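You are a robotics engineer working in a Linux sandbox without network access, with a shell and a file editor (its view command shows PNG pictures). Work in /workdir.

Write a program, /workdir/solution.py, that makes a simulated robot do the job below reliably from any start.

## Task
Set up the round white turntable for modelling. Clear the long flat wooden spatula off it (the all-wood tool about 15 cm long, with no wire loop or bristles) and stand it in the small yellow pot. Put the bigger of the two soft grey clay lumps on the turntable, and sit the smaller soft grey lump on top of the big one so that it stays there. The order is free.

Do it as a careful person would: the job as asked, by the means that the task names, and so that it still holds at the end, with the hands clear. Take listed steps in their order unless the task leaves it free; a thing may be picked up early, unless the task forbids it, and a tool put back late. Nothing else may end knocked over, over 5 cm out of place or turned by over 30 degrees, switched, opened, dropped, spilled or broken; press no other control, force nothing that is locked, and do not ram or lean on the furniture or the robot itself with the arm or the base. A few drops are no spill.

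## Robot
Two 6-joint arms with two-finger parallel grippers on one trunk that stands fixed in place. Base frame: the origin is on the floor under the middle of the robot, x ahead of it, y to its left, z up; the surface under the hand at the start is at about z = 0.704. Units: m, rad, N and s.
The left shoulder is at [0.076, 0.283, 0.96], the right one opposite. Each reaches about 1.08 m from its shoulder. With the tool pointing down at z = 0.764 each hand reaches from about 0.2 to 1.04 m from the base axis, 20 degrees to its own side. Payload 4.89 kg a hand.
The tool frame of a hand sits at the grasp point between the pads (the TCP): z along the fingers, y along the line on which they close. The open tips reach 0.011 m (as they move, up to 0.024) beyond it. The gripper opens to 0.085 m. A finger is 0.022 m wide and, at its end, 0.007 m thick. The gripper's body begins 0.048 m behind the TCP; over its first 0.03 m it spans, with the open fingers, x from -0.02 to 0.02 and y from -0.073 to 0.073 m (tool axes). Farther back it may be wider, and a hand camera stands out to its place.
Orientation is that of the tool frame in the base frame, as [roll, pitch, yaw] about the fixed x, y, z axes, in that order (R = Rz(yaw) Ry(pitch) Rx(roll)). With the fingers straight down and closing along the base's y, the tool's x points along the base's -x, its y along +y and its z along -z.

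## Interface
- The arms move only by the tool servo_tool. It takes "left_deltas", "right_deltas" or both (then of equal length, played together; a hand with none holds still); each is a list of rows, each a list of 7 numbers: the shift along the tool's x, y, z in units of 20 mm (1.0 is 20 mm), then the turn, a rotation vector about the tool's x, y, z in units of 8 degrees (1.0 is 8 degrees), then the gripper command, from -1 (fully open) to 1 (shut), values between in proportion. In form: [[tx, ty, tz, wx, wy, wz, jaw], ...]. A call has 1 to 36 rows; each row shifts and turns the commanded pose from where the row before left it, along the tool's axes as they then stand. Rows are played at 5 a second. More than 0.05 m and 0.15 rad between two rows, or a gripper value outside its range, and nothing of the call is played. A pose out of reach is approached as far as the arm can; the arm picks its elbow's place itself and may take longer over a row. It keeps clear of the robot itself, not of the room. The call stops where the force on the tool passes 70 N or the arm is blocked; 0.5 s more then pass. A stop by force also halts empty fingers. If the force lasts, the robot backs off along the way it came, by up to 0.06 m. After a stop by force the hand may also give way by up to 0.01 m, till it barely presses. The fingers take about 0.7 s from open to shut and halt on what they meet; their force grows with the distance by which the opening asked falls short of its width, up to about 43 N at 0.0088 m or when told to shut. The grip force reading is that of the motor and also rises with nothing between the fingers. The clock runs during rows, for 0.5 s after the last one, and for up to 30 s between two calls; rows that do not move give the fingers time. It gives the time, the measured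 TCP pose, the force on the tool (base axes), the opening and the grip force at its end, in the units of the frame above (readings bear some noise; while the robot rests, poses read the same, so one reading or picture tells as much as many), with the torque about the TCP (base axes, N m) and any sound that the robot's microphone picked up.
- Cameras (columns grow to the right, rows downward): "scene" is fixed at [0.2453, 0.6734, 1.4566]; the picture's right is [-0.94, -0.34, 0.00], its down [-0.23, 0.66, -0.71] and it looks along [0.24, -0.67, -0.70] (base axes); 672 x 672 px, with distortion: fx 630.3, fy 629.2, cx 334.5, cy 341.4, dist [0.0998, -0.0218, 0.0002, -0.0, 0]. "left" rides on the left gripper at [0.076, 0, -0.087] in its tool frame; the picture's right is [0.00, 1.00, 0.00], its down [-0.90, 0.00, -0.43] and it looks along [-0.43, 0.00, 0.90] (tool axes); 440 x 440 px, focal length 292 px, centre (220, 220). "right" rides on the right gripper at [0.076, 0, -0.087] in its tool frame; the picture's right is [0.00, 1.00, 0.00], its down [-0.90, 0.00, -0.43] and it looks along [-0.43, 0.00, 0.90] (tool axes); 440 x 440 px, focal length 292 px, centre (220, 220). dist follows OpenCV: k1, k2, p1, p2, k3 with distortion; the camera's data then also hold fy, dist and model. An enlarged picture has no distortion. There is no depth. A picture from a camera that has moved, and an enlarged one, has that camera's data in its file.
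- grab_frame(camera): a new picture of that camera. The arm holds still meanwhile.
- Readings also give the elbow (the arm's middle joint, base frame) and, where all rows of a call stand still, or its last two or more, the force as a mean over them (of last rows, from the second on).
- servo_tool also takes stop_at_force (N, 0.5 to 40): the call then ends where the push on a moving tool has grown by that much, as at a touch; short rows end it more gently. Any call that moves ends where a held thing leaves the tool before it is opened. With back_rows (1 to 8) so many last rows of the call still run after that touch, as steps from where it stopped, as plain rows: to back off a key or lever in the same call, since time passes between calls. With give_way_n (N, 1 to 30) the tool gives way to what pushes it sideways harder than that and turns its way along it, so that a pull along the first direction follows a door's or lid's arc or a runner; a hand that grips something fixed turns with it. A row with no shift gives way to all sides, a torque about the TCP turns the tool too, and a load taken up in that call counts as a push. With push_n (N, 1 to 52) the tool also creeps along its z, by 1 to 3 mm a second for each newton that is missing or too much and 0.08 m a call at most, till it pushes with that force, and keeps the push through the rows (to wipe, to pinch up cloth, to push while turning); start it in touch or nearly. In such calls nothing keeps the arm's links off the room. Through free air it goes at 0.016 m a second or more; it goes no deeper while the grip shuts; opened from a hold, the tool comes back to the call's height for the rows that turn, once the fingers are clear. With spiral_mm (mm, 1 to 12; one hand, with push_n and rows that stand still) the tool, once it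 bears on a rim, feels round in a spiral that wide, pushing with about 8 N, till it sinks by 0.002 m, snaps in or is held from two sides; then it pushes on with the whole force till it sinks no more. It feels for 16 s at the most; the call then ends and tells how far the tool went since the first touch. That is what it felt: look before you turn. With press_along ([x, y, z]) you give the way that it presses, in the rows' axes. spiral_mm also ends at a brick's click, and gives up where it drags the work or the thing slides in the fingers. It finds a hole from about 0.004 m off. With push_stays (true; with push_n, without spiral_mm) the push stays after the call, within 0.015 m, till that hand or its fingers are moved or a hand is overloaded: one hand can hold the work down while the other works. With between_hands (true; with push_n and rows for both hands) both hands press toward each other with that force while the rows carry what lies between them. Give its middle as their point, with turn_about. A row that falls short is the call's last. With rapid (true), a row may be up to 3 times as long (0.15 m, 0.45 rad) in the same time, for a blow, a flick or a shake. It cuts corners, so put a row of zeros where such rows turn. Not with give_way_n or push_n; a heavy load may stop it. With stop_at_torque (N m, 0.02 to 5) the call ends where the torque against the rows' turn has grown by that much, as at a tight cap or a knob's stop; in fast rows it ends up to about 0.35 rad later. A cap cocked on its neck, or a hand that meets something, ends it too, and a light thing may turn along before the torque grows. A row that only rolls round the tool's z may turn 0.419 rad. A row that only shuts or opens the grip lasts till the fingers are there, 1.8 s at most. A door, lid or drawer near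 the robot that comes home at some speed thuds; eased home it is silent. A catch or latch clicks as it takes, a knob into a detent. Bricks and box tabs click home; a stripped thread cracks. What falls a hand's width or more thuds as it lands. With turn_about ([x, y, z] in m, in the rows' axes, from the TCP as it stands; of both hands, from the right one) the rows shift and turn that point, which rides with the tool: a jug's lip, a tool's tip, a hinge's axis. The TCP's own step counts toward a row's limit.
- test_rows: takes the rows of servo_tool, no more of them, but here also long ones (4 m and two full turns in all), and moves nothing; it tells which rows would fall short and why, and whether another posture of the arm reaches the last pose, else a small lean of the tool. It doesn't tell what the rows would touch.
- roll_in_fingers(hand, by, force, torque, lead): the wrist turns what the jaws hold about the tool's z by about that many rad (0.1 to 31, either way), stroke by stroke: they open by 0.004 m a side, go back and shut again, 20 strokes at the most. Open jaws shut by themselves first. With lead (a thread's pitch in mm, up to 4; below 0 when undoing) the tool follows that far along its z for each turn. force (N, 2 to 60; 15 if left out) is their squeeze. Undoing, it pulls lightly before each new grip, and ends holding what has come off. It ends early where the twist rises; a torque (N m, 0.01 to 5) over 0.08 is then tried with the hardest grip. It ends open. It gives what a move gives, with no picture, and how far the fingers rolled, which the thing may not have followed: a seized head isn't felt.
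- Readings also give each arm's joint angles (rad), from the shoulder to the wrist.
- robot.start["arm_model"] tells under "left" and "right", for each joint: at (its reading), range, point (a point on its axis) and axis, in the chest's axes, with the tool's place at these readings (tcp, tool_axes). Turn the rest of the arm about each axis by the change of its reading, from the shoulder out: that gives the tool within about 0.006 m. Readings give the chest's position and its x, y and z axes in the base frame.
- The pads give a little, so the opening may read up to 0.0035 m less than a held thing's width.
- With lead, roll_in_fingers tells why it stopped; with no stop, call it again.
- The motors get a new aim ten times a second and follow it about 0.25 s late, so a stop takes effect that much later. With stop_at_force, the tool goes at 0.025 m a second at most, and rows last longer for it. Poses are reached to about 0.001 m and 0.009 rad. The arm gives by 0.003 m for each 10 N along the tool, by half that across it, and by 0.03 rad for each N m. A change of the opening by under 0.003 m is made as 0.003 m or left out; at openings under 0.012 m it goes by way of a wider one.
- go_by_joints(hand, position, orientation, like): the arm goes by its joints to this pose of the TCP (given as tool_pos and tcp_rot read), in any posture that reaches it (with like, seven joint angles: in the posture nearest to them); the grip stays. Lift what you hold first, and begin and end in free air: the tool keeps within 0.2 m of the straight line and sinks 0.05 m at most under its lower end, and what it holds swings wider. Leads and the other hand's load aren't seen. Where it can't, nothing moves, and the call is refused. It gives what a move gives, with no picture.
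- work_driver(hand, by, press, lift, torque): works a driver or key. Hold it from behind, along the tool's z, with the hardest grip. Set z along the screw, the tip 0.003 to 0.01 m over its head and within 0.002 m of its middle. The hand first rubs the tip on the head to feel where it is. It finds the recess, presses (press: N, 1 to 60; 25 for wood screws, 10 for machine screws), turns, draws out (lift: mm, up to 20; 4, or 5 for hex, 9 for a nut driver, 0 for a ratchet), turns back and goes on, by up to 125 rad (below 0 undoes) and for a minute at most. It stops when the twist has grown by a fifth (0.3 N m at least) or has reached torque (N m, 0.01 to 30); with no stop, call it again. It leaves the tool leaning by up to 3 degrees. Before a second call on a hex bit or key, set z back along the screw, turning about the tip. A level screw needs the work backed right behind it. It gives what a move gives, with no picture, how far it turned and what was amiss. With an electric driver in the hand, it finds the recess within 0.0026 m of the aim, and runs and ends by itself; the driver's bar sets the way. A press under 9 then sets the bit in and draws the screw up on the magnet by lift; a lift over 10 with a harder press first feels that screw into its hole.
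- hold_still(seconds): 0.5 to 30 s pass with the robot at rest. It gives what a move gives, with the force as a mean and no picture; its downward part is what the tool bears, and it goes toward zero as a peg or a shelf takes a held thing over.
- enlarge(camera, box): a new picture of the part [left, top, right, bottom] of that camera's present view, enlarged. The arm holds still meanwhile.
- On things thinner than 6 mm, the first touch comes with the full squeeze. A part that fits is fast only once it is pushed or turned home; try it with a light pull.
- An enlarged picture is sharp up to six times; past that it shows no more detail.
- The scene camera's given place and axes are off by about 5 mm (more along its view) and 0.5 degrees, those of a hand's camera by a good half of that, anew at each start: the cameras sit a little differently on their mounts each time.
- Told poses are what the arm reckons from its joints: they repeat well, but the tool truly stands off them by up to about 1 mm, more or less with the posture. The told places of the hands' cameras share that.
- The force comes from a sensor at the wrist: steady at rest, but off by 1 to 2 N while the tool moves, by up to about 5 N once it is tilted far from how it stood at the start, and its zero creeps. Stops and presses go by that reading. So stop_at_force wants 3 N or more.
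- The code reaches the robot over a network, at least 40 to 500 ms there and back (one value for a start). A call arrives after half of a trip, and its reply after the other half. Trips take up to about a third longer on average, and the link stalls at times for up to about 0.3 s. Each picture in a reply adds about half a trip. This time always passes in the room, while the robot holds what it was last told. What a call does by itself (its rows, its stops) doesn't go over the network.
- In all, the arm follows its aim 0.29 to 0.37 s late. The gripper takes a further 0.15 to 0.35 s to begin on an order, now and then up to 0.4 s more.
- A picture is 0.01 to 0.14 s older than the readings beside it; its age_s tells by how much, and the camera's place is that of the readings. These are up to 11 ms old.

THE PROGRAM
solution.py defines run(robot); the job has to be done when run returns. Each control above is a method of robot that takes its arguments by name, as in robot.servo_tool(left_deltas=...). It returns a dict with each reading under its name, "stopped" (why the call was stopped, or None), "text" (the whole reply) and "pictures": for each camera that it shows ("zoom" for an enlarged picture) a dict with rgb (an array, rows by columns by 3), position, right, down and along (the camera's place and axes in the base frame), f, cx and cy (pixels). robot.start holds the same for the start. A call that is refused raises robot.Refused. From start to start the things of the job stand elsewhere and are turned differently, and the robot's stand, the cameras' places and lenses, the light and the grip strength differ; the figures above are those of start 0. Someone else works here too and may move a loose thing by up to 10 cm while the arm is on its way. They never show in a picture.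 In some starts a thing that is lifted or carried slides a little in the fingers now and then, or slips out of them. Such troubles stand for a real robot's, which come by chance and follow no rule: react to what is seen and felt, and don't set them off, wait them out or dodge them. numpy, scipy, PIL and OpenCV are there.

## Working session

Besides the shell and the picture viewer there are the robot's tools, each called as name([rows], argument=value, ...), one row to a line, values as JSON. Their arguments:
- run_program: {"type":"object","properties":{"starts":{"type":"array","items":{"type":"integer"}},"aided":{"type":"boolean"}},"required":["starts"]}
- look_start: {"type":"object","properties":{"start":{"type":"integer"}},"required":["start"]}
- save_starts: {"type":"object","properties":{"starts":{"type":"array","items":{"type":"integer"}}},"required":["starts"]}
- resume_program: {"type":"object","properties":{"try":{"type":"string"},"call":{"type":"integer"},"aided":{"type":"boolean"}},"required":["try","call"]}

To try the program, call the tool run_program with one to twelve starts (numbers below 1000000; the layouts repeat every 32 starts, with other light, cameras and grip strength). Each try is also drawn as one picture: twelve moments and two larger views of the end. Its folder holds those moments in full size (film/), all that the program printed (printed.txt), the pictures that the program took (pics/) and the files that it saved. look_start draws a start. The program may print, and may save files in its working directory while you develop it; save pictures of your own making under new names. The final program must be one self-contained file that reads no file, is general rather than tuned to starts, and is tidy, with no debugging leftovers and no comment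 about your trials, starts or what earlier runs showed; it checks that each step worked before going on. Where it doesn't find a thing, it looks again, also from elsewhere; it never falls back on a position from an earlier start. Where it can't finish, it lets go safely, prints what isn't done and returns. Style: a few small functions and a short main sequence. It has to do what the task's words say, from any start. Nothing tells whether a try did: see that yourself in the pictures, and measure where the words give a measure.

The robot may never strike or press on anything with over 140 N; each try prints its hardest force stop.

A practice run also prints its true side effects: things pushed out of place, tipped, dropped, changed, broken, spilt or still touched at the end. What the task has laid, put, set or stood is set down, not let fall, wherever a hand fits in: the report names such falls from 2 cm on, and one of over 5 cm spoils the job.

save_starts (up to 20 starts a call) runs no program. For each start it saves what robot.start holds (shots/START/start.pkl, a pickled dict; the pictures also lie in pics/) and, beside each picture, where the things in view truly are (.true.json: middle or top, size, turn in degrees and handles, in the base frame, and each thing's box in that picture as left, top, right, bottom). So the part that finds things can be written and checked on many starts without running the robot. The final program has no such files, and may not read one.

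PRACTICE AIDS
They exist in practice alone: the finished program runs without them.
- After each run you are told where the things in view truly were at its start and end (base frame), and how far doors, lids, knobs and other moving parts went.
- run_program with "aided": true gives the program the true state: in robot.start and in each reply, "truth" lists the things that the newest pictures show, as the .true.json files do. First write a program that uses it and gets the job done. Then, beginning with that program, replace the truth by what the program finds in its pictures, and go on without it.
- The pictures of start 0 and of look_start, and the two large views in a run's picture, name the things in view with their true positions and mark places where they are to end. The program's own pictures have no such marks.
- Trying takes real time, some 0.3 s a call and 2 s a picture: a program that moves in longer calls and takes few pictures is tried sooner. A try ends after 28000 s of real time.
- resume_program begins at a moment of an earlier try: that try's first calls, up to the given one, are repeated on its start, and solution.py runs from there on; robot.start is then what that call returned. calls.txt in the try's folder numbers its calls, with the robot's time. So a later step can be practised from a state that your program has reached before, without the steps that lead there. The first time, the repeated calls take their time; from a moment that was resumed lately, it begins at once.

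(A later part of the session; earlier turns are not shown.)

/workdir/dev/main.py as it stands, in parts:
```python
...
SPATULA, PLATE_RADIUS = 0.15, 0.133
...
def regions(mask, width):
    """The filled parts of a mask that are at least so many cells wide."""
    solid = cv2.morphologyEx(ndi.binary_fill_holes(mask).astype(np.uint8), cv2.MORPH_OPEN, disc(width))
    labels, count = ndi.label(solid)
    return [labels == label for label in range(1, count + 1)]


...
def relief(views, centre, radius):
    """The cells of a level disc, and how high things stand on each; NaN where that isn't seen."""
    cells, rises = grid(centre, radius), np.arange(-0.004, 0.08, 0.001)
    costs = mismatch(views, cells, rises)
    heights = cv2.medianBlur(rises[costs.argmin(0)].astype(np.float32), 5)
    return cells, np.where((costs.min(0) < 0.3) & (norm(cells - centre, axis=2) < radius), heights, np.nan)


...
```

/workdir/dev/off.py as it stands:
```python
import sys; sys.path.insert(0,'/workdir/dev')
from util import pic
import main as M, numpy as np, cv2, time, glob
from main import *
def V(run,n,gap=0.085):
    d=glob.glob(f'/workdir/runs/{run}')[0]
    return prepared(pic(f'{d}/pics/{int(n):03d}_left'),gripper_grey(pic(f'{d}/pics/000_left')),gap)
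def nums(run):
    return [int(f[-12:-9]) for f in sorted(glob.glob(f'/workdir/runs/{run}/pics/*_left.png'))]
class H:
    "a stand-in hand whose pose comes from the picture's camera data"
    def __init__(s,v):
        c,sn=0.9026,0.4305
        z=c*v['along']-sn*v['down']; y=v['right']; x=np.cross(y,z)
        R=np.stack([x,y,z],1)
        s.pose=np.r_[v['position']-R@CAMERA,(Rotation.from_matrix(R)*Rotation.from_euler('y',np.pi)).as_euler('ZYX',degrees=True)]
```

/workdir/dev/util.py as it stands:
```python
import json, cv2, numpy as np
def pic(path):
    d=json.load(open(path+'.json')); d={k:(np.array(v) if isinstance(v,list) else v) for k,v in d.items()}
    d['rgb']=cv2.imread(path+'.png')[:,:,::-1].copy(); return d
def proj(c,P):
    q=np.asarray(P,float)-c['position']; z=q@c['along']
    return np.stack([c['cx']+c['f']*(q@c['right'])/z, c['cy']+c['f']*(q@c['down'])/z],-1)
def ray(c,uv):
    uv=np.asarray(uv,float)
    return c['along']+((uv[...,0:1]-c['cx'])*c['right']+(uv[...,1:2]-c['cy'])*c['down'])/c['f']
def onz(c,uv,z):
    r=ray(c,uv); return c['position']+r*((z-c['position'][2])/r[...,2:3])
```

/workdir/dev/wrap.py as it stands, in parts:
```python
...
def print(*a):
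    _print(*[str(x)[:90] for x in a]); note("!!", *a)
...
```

run_program(starts=[3,8,14,21], aided=true)

```text
start 3: the program ran to its end; ended at 544 s after 448 calls; force stops 0; side effects: none; picture: runs/015_start3/film.png
truly, at the start (base frame, m): wooden modelling spatula middle [0.847, 0.036, 0.783], turned -23.0 degrees; pinch pot top [0.495, -0.29, 0.709], turned -90.0 degrees; big clay lump middle [0.494, -0.053, 0.715]; middle of the turntable top [0.828, 0.047, 0.78], turned -90.0 degrees; small clay lump middle [0.525, -0.171, 0.714]; dark purple paint cap middle [0.785, -0.38, 0.845], turned -90.0 degrees; neon yellow paint cap middle [0.722, -0.467, 0.854], turned -90.0 degrees; blue paint tube middle [0.69, -0.406, 0.813], turned -98.0 degrees; glue cap middle [0.798, -0.318, 0.825], turned -90.0 degrees; neon pink paint cap middle [0.841, -0.346, 0.858], turned -90.0 degrees; lime pencil middle [0.765, -0.26, 0.803], turned 0.0 degrees; white tissue ball middle [0.695, -0.342, 0.77], turned -90.0 degrees; frosted can cap middle [0.844, -0.446, 0.901], turned -90.0 degrees; black pastel box middle [0.748, -0.313, 0.77], turned -78.0 degrees; varnish spray button middle [0.844, -0.446, 0.902], slid to -0.0 (shut 0.0, open 0.003); dry clay scrap middle [0.775, 0.255, 0.772], turned -115.0 degrees
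truly, at the end (base frame, m): wooden modelling spatula middle [0.489, -0.322, 0.783], turned 77.0 degrees; pinch pot top [0.493, -0.294, 0.709], turned -88.0 degrees; big clay lump middle [0.848, 0.036, 0.791]; middle of the turntable top [0.828, 0.047, 0.78], turned -90.0 degrees; small clay lump middle [0.847, 0.03, 0.825]; yellow pinch pot middle [0.493, -0.294, 0.734], turned -88.0 degrees; white tissue ball middle [0.695, -0.342, 0.77], turned -90.0 degrees; lime pencil middle [0.765, -0.26, 0.803], turned 0.0 degrees; blue paint tube middle [0.69, -0.406, 0.813], turned -98.0 degrees; black pastel box middle [0.748, -0.313, 0.77], turned -78.0 degrees; crimson paint cap middle [0.69, -0.543, 0.894], turned -90.0 degrees; glue cap middle [0.798, -0.318, 0.825], turned -90.0 degrees; blue tube's cap middle [0.69, -0.406, 0.752], turned -98.0 degrees; dark purple paint cap middle [0.785, -0.38, 0.845], turned -90.0 degrees; neon yellow paint cap middle [0.722, -0.467, 0.854], turned -90.0 degrees; small glue bottle middle [0.798, -0.318, 0.782], turned -90.0 degrees
truly, parts that move: varnish spray button slides from 0 (shut) to 3 (open) mm: -0 at the start, -0 to -0 on the way, -0 at the end; turntable plate turns from 0 (shut) to 360 (open) degrees: -0 at the start, -3.2 to 0.1 on the way, 0.1 at the end; fixative spray button slides from 0 (shut) to 3 (open) mm: -0 at the start, -0 to -0 on the way, -0 at the end
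small lump: the big lump is no longer where it was
small lump: the small lump was not found
small lump: the fingers are empty
small lump: the small lump was not found
small lump: the small lump was not found
small lump: the small lump was not found
small lump: the fingers are empty
The spatula is in its place.
The big lump is in its place.
Not done: the small lump is not in its place.

start 8: the program ran to its end; ended at 184 s after 132 calls; force stops 0; side effects: none; picture: runs/015_start8/film.png
truly, at the start (base frame, m): wooden modelling spatula middle [0.878, -0.008, 0.783], turned 37.0 degrees; pinch pot top [0.495, -0.29, 0.709], turned -90.0 degrees; big clay lump middle [0.494, -0.053, 0.715]; middle of the turntable top [0.828, 0.047, 0.78], turned -90.0 degrees; small clay lump middle [0.525, -0.171, 0.714]; yellow pinch pot middle [0.495, -0.29, 0.734], turned -90.0 degrees; blue paint tube middle [0.69, -0.406, 0.813], turned -98.0 degrees; white tissue ball middle [0.695, -0.342, 0.77], turned -90.0 degrees; lime pencil middle [0.765, -0.26, 0.803], turned 0.0 degrees; black pastel box middle [0.748, -0.313, 0.77], turned -78.0 degrees; dark purple paint cap middle [0.785, -0.38, 0.845], turned -90.0 degrees; glue cap middle [0.798, -0.318, 0.825], turned -90.0 degrees; neon yellow paint cap middle [0.722, -0.467, 0.854], turned -90.0 degrees; blue tube's cap middle [0.69, -0.406, 0.752], turned -98.0 degrees; small glue bottle middle [0.798, -0.318, 0.782], turned -90.0 degrees; dark purple paint bottle middle [0.785, -0.38, 0.794], turned -90.0 degrees
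truly, at the end (base frame, m): wooden modelling spatula middle [0.489, -0.32, 0.783], turned 72.0 degrees; pinch pot top [0.494, -0.292, 0.709], turned -90.0 degrees; big clay lump middle [0.845, 0.037, 0.793]; middle of the turntable top [0.828, 0.047, 0.78], turned -90.0 degrees; small clay lump middle [0.846, 0.031, 0.823]; yellow pinch pot middle [0.494, -0.292, 0.734], turned -90.0 degrees; white tissue ball middle [0.695, -0.342, 0.77], turned -90.0 degrees; lime pencil middle [0.765, -0.26, 0.803], turned 0.0 degrees; blue paint tube middle [0.69, -0.406, 0.813], turned -98.0 degrees; black pastel box middle [0.748, -0.313, 0.77], turned -78.0 degrees; crimson paint cap middle [0.69, -0.543, 0.894], turned -90.0 degrees; glue cap middle [0.798, -0.318, 0.825], turned -90.0 degrees; blue tube's cap middle [0.69, -0.406, 0.752], turned -98.0 degrees; dark purple paint cap middle [0.785, -0.38, 0.845], turned -90.0 degrees; neon yellow paint cap middle [0.722, -0.467, 0.854], turned -90.0 degrees; small glue bottle middle [0.798, -0.318, 0.782], turned -90.0 degrees
truly, parts that move: turntable plate turns from 0 (shut) to 360 (open) degrees: -0 at the start, -0.1 to 0.1 on the way, 0.1 at the end; fixative spray button slides from 0 (shut) to 3 (open) mm: -0 at the start, -0 to -0 on the way, -0 at the end; mist bottle button slides from 0 (shut) to 6 (open) mm: -0 at the start, -0 to -0 on the way, -0 at the end
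The spatula is in its place.
The big lump is in its place.
The small lump is in its place.

start 14: the program ran to its end; ended at 230 s after 134 calls; force stops 0; side effects: none; picture: runs/015_start14/film.png
truly, at the start (base frame, m): wooden modelling spatula middle [0.897, 0.055, 0.783], turned -138.0 degrees; pinch pot top [0.495, -0.24, 0.709], turned -90.0 degrees; big clay lump middle [0.494, -0.003, 0.715]; middle of the turntable top [0.828, 0.097, 0.78], turned -90.0 degrees; small clay lump middle [0.525, -0.121, 0.714]; neon yellow paint cap middle [0.722, -0.417, 0.854], turned -90.0 degrees; crimson paint cap middle [0.69, -0.493, 0.894], turned -90.0 degrees; fixative spray button middle [0.762, -0.494, 0.902], slid to -0.0 (shut 0.0, open 0.003); dark purple paint cap middle [0.785, -0.33, 0.845], turned -90.0 degrees; frosted can cap middle [0.844, -0.396, 0.901], turned -90.0 degrees; varnish spray button middle [0.844, -0.396, 0.902], slid to -0.0 (shut 0.0, open 0.003); blue paint tube middle [0.69, -0.356, 0.813], turned -98.0 degrees; neon pink paint cap middle [0.841, -0.296, 0.858], turned -90.0 degrees; neon yellow paint bottle middle [0.722, -0.417, 0.8], turned -90.0 degrees; glue cap middle [0.798, -0.268, 0.825], turned -90.0 degrees; crimson paint bottle middle [0.69, -0.493, 0.821], turned -90.0 degrees
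truly, at the end (base frame, m): wooden modelling spatula middle [0.487, -0.268, 0.768], turned -109.0 degrees; pinch pot top [0.494, -0.241, 0.709], turned -88.0 degrees; big clay lump middle [0.841, 0.089, 0.795]; middle of the turntable top [0.828, 0.097, 0.78], turned -90.0 degrees; small clay lump middle [0.839, 0.086, 0.827]; yellow pinch pot middle [0.494, -0.241, 0.734], turned -88.0 degrees; white tissue ball middle [0.695, -0.292, 0.77], turned -90.0 degrees; blue paint tube middle [0.69, -0.356, 0.813], turned -98.0 degrees; lime pencil middle [0.765, -0.21, 0.803], turned 0.0 degrees; black pastel box middle [0.748, -0.263, 0.77], turned -78.0 degrees; glue cap middle [0.798, -0.268, 0.825], turned -90.0 degrees; blue tube's cap middle [0.69, -0.356, 0.752], turned -98.0 degrees; dark purple paint cap middle [0.785, -0.33, 0.845], turned -90.0 degrees; crimson paint cap middle [0.69, -0.493, 0.894], turned -90.0 degrees; neon yellow paint cap middle [0.722, -0.417, 0.854], turned -90.0 degrees; small glue bottle middle [0.798, -0.268, 0.782], turned -90.0 degrees
truly, parts that move: fixative spray button slides from 0 (shut) to 3 (open) mm: -0 at the start, -0 to -0 on the way, -0 at the end; varnish spray button slides from 0 (shut) to 3 (open) mm: -0 at the start, -0 to -0 on the way, -0 at the end; turntable plate turns from 0 (shut) to 360 (open) degrees: -0 at the start, -0 to 0.3 on the way, 0.2 at the end; palette lid turns from 0 (shut) to 178 (open) degrees: -0 at the start, -0 to -0 on the way, -0 at the end
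The spatula is in its place.
The big lump is in its place.
The small lump is in its place.

start 21: the program ran to its end; ended at 196 s after 132 calls; force stops 0; side effects: none; picture: runs/015_start21/film.png
truly, at the start (base frame, m): wooden modelling spatula middle [0.704, 0.111, 0.783], turned -82.0 degrees; big clay lump middle [0.444, 0.047, 0.715]; middle of the turntable top [0.778, 0.147, 0.78], turned -90.0 degrees; small clay lump middle [0.475, -0.071, 0.714]; crimson paint cap middle [0.64, -0.443, 0.894], turned -90.0 degrees; neon yellow paint cap middle [0.672, -0.367, 0.854], turned -90.0 degrees; fixative spray button middle [0.712, -0.444, 0.902], slid to -0.0 (shut 0.0, open 0.003); frosted can cap middle [0.794, -0.346, 0.901], turned -90.0 degrees; varnish spray button middle [0.794, -0.346, 0.902], slid to -0.0 (shut 0.0, open 0.003); dark purple paint cap middle [0.735, -0.28, 0.845], turned -90.0 degrees; blue paint tube middle [0.64, -0.306, 0.813], turned -98.0 degrees; neon pink paint cap middle [0.791, -0.246, 0.858], turned -90.0 degrees; neon yellow paint bottle middle [0.672, -0.367, 0.8], turned -90.0 degrees; crimson paint bottle middle [0.64, -0.443, 0.821], turned -90.0 degrees; glue cap middle [0.748, -0.218, 0.825], turned -90.0 degrees; dry clay scrap middle [0.71, 0.391, 0.777], turned 135.0 degrees
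truly, at the end (base frame, m): wooden modelling spatula middle [0.44, -0.22, 0.783], turned 74.0 degrees; big clay lump middle [0.792, 0.145, 0.794]; middle of the turntable top [0.778, 0.147, 0.78], turned -89.0 degrees; small clay lump middle [0.789, 0.14, 0.825]; yellow pinch pot middle [0.445, -0.192, 0.734], turned -91.0 degrees; white tissue ball middle [0.645, -0.242, 0.77], turned -90.0 degrees; lime pencil middle [0.715, -0.16, 0.803], turned 0.0 degrees; blue paint tube middle [0.64, -0.306, 0.813], turned -98.0 degrees; black pastel box middle [0.698, -0.213, 0.77], turned -78.0 degrees; crimson paint cap middle [0.64, -0.443, 0.894], turned -90.0 degrees; glue cap middle [0.748, -0.218, 0.825], turned -90.0 degrees; blue tube's cap middle [0.64, -0.306, 0.752], turned -98.0 degrees; dark purple paint cap middle [0.735, -0.28, 0.845], turned -90.0 degrees; neon yellow paint cap middle [0.672, -0.367, 0.854], turned -90.0 degrees; brown jar lid middle [0.584, -0.643, 0.772], turned -90.0 degrees; small glue bottle middle [0.748, -0.218, 0.782], turned -90.0 degrees
truly, parts that move: fixative spray button slides from 0 (shut) to 3 (open) mm: -0 at the start, -0 to -0 on the way, -0 at the end; varnish spray button slides from 0 (shut) to 3 (open) mm: -0 at the start, -0 to -0 on the way, -0 at the end; turntable plate turns from 0 (shut) to 360 (open) degrees: -0 at the start, -0.6 to 1.4 on the way, 1.4 at the end
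The spatula is in its place.
The big lump is in its place.
The small lump is in its place.
```

```bash
cd /workdir && dev/lg 015_start3 | sed -n '/take big/,$p' | grep -v "^search small.*None" | head -90
```

```text
take big lump -45 0.0771 [ 0.4933 -0.05 0.703 ]
again [ 0.0001 -0.0004 -0. ]
 #72 T big lump [0.497, -0.052, 0.716] top_z=0.737
 #73 T big lump [0.497, -0.052, 0.728] top_z=0.749
 #74 T big lump [0.846, 0.037, 0.805] top_z=0.826
 #75 T big lump [0.847, 0.037, 0.792] top_z=0.813
locate big lump [0.8472 0.0317 0.78 ]
search small lump [ 0.45 -0.08 0.744] [ 0.5231 -0.1689 0.704 ]
locate small lump [ 0.525 -0.1698 0.705 ]
take small lump -48 0.0398 [ 0.5245 -0.1703 0.705 ]
again [ 0.0004 0.0002 -0. ]
 #101 T small lump [0.525, -0.17, 0.73] top_z=0.746
 #104 T small lump [0.839, 0.004, 0.875] top_z=0.892
 #106 T small lump [0.865, 0.056, 0.874] top_z=0.89
 #108 T small lump [0.866, 0.022, 0.877] top_z=0.893
seat [0.8423 0.0351 0.81 ] [0.8388 0.0324 0.78 ]
 #110 T small lump [0.844, 0.035, 0.836] top_z=0.852
 #111 T small lump [0.845, 0.034, 0.821] top_z=0.837
stack? None
locate small lump [0.8411 0.0356 0.808 ]
take small lump -27 0.0237 [0.8411 0.0355 0.808 ]
 #133 T small lump [0.846, 0.033, 0.824] top_z=0.842
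 #134 T big lump [0.846, 0.037, 0.8] top_z=0.822
 #134 T small lump [0.845, 0.034, 0.835] top_z=0.854
 #136 T big lump [0.845, 0.001, 0.843] top_z=0.866
 #136 T small lump [0.844, -0.002, 0.879] top_z=0.897
 #138 T big lump [0.87, 0.053, 0.842] top_z=0.865
 #138 T small lump [0.869, 0.05, 0.878] top_z=0.897
 #140 T big lump [0.872, 0.019, 0.842] top_z=0.864
 #140 T small lump [0.871, 0.016, 0.877] top_z=0.896
!! small lump: the big lump is no longer where it was
 #142 T big lump [0.847, 0.035, 0.818] top_z=0.84
 #142 T small lump [0.846, 0.033, 0.853] top_z=0.872
 #143 T big lump [0.848, 0.035, 0.791] top_z=0.813
 #143 T small lump [0.847, 0.032, 0.826] top_z=0.845
 #144 T small lump [0.847, 0.03, 0.825] top_z=0.844
stack? None
locate small lump None
search small lump [0.841 0.036 0.808] [0.8383 0.0348 0.808 ]
locate small lump None
search small lump [0.838 0.035 0.808] [0.8412 0.0327 0.807 ]
locate small lump None
search small lump [0.841 0.033 0.807] [0.8382 0.0341 0.808 ]
!! small lump: the small lump was not found
stack? None
locate small lump [0.8426 0.0323 0.808 ]
take small lump -27 0.0156 [0.8427 0.0326 0.808 ]
!! small lump: the fingers are empty
stack? None
locate small lump None
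search small lump [0.843 0.032 0.744] [0.839 0.0335 0.808 ]
locate small lump None
search small lump [0.839 0.033 0.808] [0.8401 0.0327 0.808 ]
locate small lump None
search small lump [0.84 0.033 0.808] [0.8417 0.0321 0.808 ]
!! small lump: the small lump was not found
stack? None
locate small lump None
search small lump [0.842 0.032 0.808] [0.8403 0.0333 0.808 ]
locate small lump None
search small lump [0.84 0.033 0.808] [0.8388 0.0345 0.808 ]
locate small lump None
search small lump [0.839 0.034 0.808] [0.84 0.0337 0.808 ]
!! small lump: the small lump was not found
stack? None
locate small lump None
search small lump [0.84 0.034 0.808] [0.8421 0.0318 0.807 ]
locate small lump None
search small lump [0.842 0.032 0.807] [0.8383 0.0344 0.808 ]
locate small lump None
search small lump [0.838 0.034 0.808] [0.8399 0.0336 0.808 ]
!! small lump: the small lump was not found
stack? None
locate small lump [0.8428 0.0319 0.808 ]
take small lump -30 0.0147 [0.8428 0.0319 0.808 ]
!! small lump: the fingers are empty
stands? ([[0.489, -0.317, 0.774], [0.485, -0.335, 0.854]], True)
!! The spatula is in its place.
!! The big lump is in its place.
!! Not done: the small lump is not in its place.
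```

```bash
cd /workdir && dev/lg 015_start14 | grep -v "^search\|calib"; for s in 8 21; do dev/lg 015_start$s | grep "in hand\|over pot\|spatula \[0.4\|^pot\|seat\|stack\|pinch"; done
```

```text
 #1 T spatula [0.897, 0.055, 0.783] yaw=-138.0 tilt=0
 #1 T big lump [0.494, -0.003, 0.715] top_z=0.736
 #1 T small lump [0.525, -0.121, 0.714] top_z=0.73
 #3 T yellow pinch pot [0.495, -0.24, 0.734] yaw=-90.0 tilt=0
spatula [[0.9517, 0.1007, 0.777], [0.844, 0.0031, 0.7803]] [ 8.8200e-01 3.8000e-02 8.0200e-01 4.2188e+01 -2.5000e+01 -0.0000e+00]
 #37 T spatula [0.899, 0.054, 0.813] yaw=-138.0 tilt=1
 #38 T spatula [0.431, -0.173, 0.86] yaw=-100.0 tilt=40
pot [ 0.4943 -0.2394 0.704 ]
in hand [152 325] [26.981 0.094] [ 0. 0. 0.4 -0.2] 0.5
 #40 T spatula [0.492, -0.249, 0.852] yaw=-102.0 tilt=80
over pot 325 1.2370489
 #42 T spatula [0.493, -0.249, 0.801] yaw=-102.0 tilt=81
 #43 T spatula [0.492, -0.249, 0.783] yaw=-103.0 tilt=80
over pot 325 1.3302786
 #45 T spatula [0.488, -0.27, 0.784] yaw=-103.0 tilt=80
 #46 T spatula [0.487, -0.268, 0.768] yaw=-109.0 tilt=50
stands? ([[0.49, -0.268, 0.769], [0.474, -0.316, 0.825]], True)
locate big lump [ 0.4922 -0.0036 0.703 ]
take big lump -45 0.0771 [ 0.4947 -0.001 0.703 ]
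again [-0.0007 -0.0011 -0. ]
 #69 T big lump [0.496, -0.001, 0.716] top_z=0.737
 #73 T big lump [0.498, 0.0, 0.718] top_z=0.739
 #79 T big lump [0.498, -0.001, 0.72] top_z=0.742
 #80 T big lump [0.497, -0.001, 0.734] top_z=0.757
 #81 T big lump [0.841, 0.09, 0.809] top_z=0.832
 #82 T big lump [0.841, 0.09, 0.796] top_z=0.818
locate big lump [0.8406 0.0936 0.779 ]
locate small lump [ 0.526 -0.1209 0.703 ]
take small lump -51 0.0393 [ 0.5254 -0.1215 0.703 ]
again [-0.0004 0.0002 -0. ]
 #108 T small lump [0.525, -0.121, 0.73] top_z=0.746
 #110 T small lump [0.843, 0.06, 0.872] top_z=0.888
 #112 T small lump [0.866, 0.114, 0.871] top_z=0.887
 #114 T small lump [0.869, 0.082, 0.871] top_z=0.887
seat [0.8382 0.087 0.816 ] [0.8261 0.1012 0.779 ]
 #116 T small lump [0.838, 0.086, 0.842] top_z=0.858
 #117 T small lump [0.839, 0.086, 0.826] top_z=0.842
stack? (array([0.8225, 0.1025, 0.779 ]), array([0.02 , 0.06 , 0.062]), np.int64(735))
stands? ([[0.49, -0.269, 0.769], [0.474, -0.316, 0.825]], True)
!! The spatula is in its place.
!! The big lump is in its place.
!! The small lump is in its place.
 #3 T yellow pinch pot [0.495, -0.29, 0.734] yaw=-90.0 tilt=0
 #39 T spatula [0.427, -0.222, 0.86] yaw=78.0 tilt=40
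pot [ 0.4932 -0.288 0.704 ]
in hand [139 328] [24.015 0.096] [-0. -0. -0.2 0.2] 0.48
 #41 T spatula [0.492, -0.3, 0.857] yaw=66.0 tilt=83
over pot 328 1.277364
 #43 T spatula [0.492, -0.3, 0.806] yaw=67.0 tilt=83
 #44 T spatula [0.493, -0.3, 0.784] yaw=68.0 tilt=82
over pot 329 1.4485509
 #46 T spatula [0.489, -0.32, 0.784] yaw=71.0 tilt=81
 #46 T yellow pinch pot [0.494, -0.292, 0.734] yaw=-90.0 tilt=0
seat [0.8432 0.0339 0.81 ] [0.8355 0.0378 0.777 ]
stack? (array([0.8299, 0.0422, 0.777 ]), array([0.02 , 0.057, 0.059]), np.int64(735))
 #3 T yellow pinch pot [0.445, -0.19, 0.734] yaw=-90.0 tilt=0
pot [ 0.4448 -0.1887 0.704 ]
in hand [128 324] [24.618 0.093] [ 0. 0. -0.1 -0.4] 0.49
 #40 T spatula [0.443, -0.2, 0.855] yaw=68.0 tilt=83
over pot 323 1.2863761
 #42 T spatula [0.444, -0.2, 0.803] yaw=68.0 tilt=83
 #43 T spatula [0.444, -0.2, 0.784] yaw=69.0 tilt=82
over pot 324 1.3229349
 #45 T spatula [0.44, -0.22, 0.784] yaw=73.0 tilt=81
 #45 T yellow pinch pot [0.445, -0.192, 0.734] yaw=-91.0 tilt=0
seat [0.7885 0.1428 0.815 ] [0.7844 0.1416 0.781 ]
stack? (array([0.7783, 0.1522, 0.781 ]), array([0.018, 0.058, 0.059]), np.int64(805))
```

```bash
cd /workdir/dev; cat >> off.py <<'E'
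def tagged(run):
    "log lines with the numbers of the pictures taken before them"
    ns=nums(run)[1:]; k=0; out=[]
    for l in open(f'/workdir/runs/{run}/log.txt'):
        if l.rstrip().endswith(' picture'): k+=1
        elif not l.startswith('    #'): out.append((l.strip(),ns[max(0,k-3):k]))
    return out
def jet(h,top=0.07):
    im=cv2.applyColorMap(np.clip(np.nan_to_num(h)/top*255,0,255).astype(np.uint8),cv2.COLORMAP_JET); im[np.isnan(h)]=0
    return im[::-1,::-1]
E
cat > t2.py <<'E'
from off import *
rows=[]
for run,plate in (('015_start3',[.828,.047,.78]),('015_start14',[.828,.097,.779]),('015_start21',[.778,.147,.781])):
    T=tagged(run); ims=[]
    sel=[[t for t in T if t[0].startswith(k)][i] for k,i in (('locate big',1),('seat',0),('stack?',0))]
    for l,ns in sel:
        vs=[V(run,n,0 if l.startswith('seat') else 0.085) for n in ns]
        cells,h=relief(vs,np.array(plate),PLATE_RADIUS); ims.append(jet(h)); print(run,l[:12],ns,[int(r.sum()) for r in regions(h>0.01,13)])
    ims.append(cv2.resize(vs[2]['rgb'][...,::-1],(266,266)))
    ims.append(cv2.resize(vs[0]['rgb'][...,::-1],(266,266)))
    rows.append(np.hstack([i[:266,:266] for i in ims]))
cv2.imwrite('v.png',np.vstack(rows))
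E
python3 t2.py
```

```text
015_start3 locate big l [100, 102, 104] [3213, 179]
015_start3 seat [0.8423 [128, 130, 133] [2199]
015_start3 stack? None [142, 144, 146] [1520]
015_start14 locate big l [111, 113, 115] [5160]
015_start14 seat [0.8382 [138, 140, 142] [3274]
015_start14 stack? (arra [151, 153, 156] [2765]
015_start21 locate big l [106, 109, 111] [4638]
015_start21 seat [0.7885 [133, 135, 137] [1828, 933]
015_start21 stack? (arra [146, 148, 150] [1258, 879]
```

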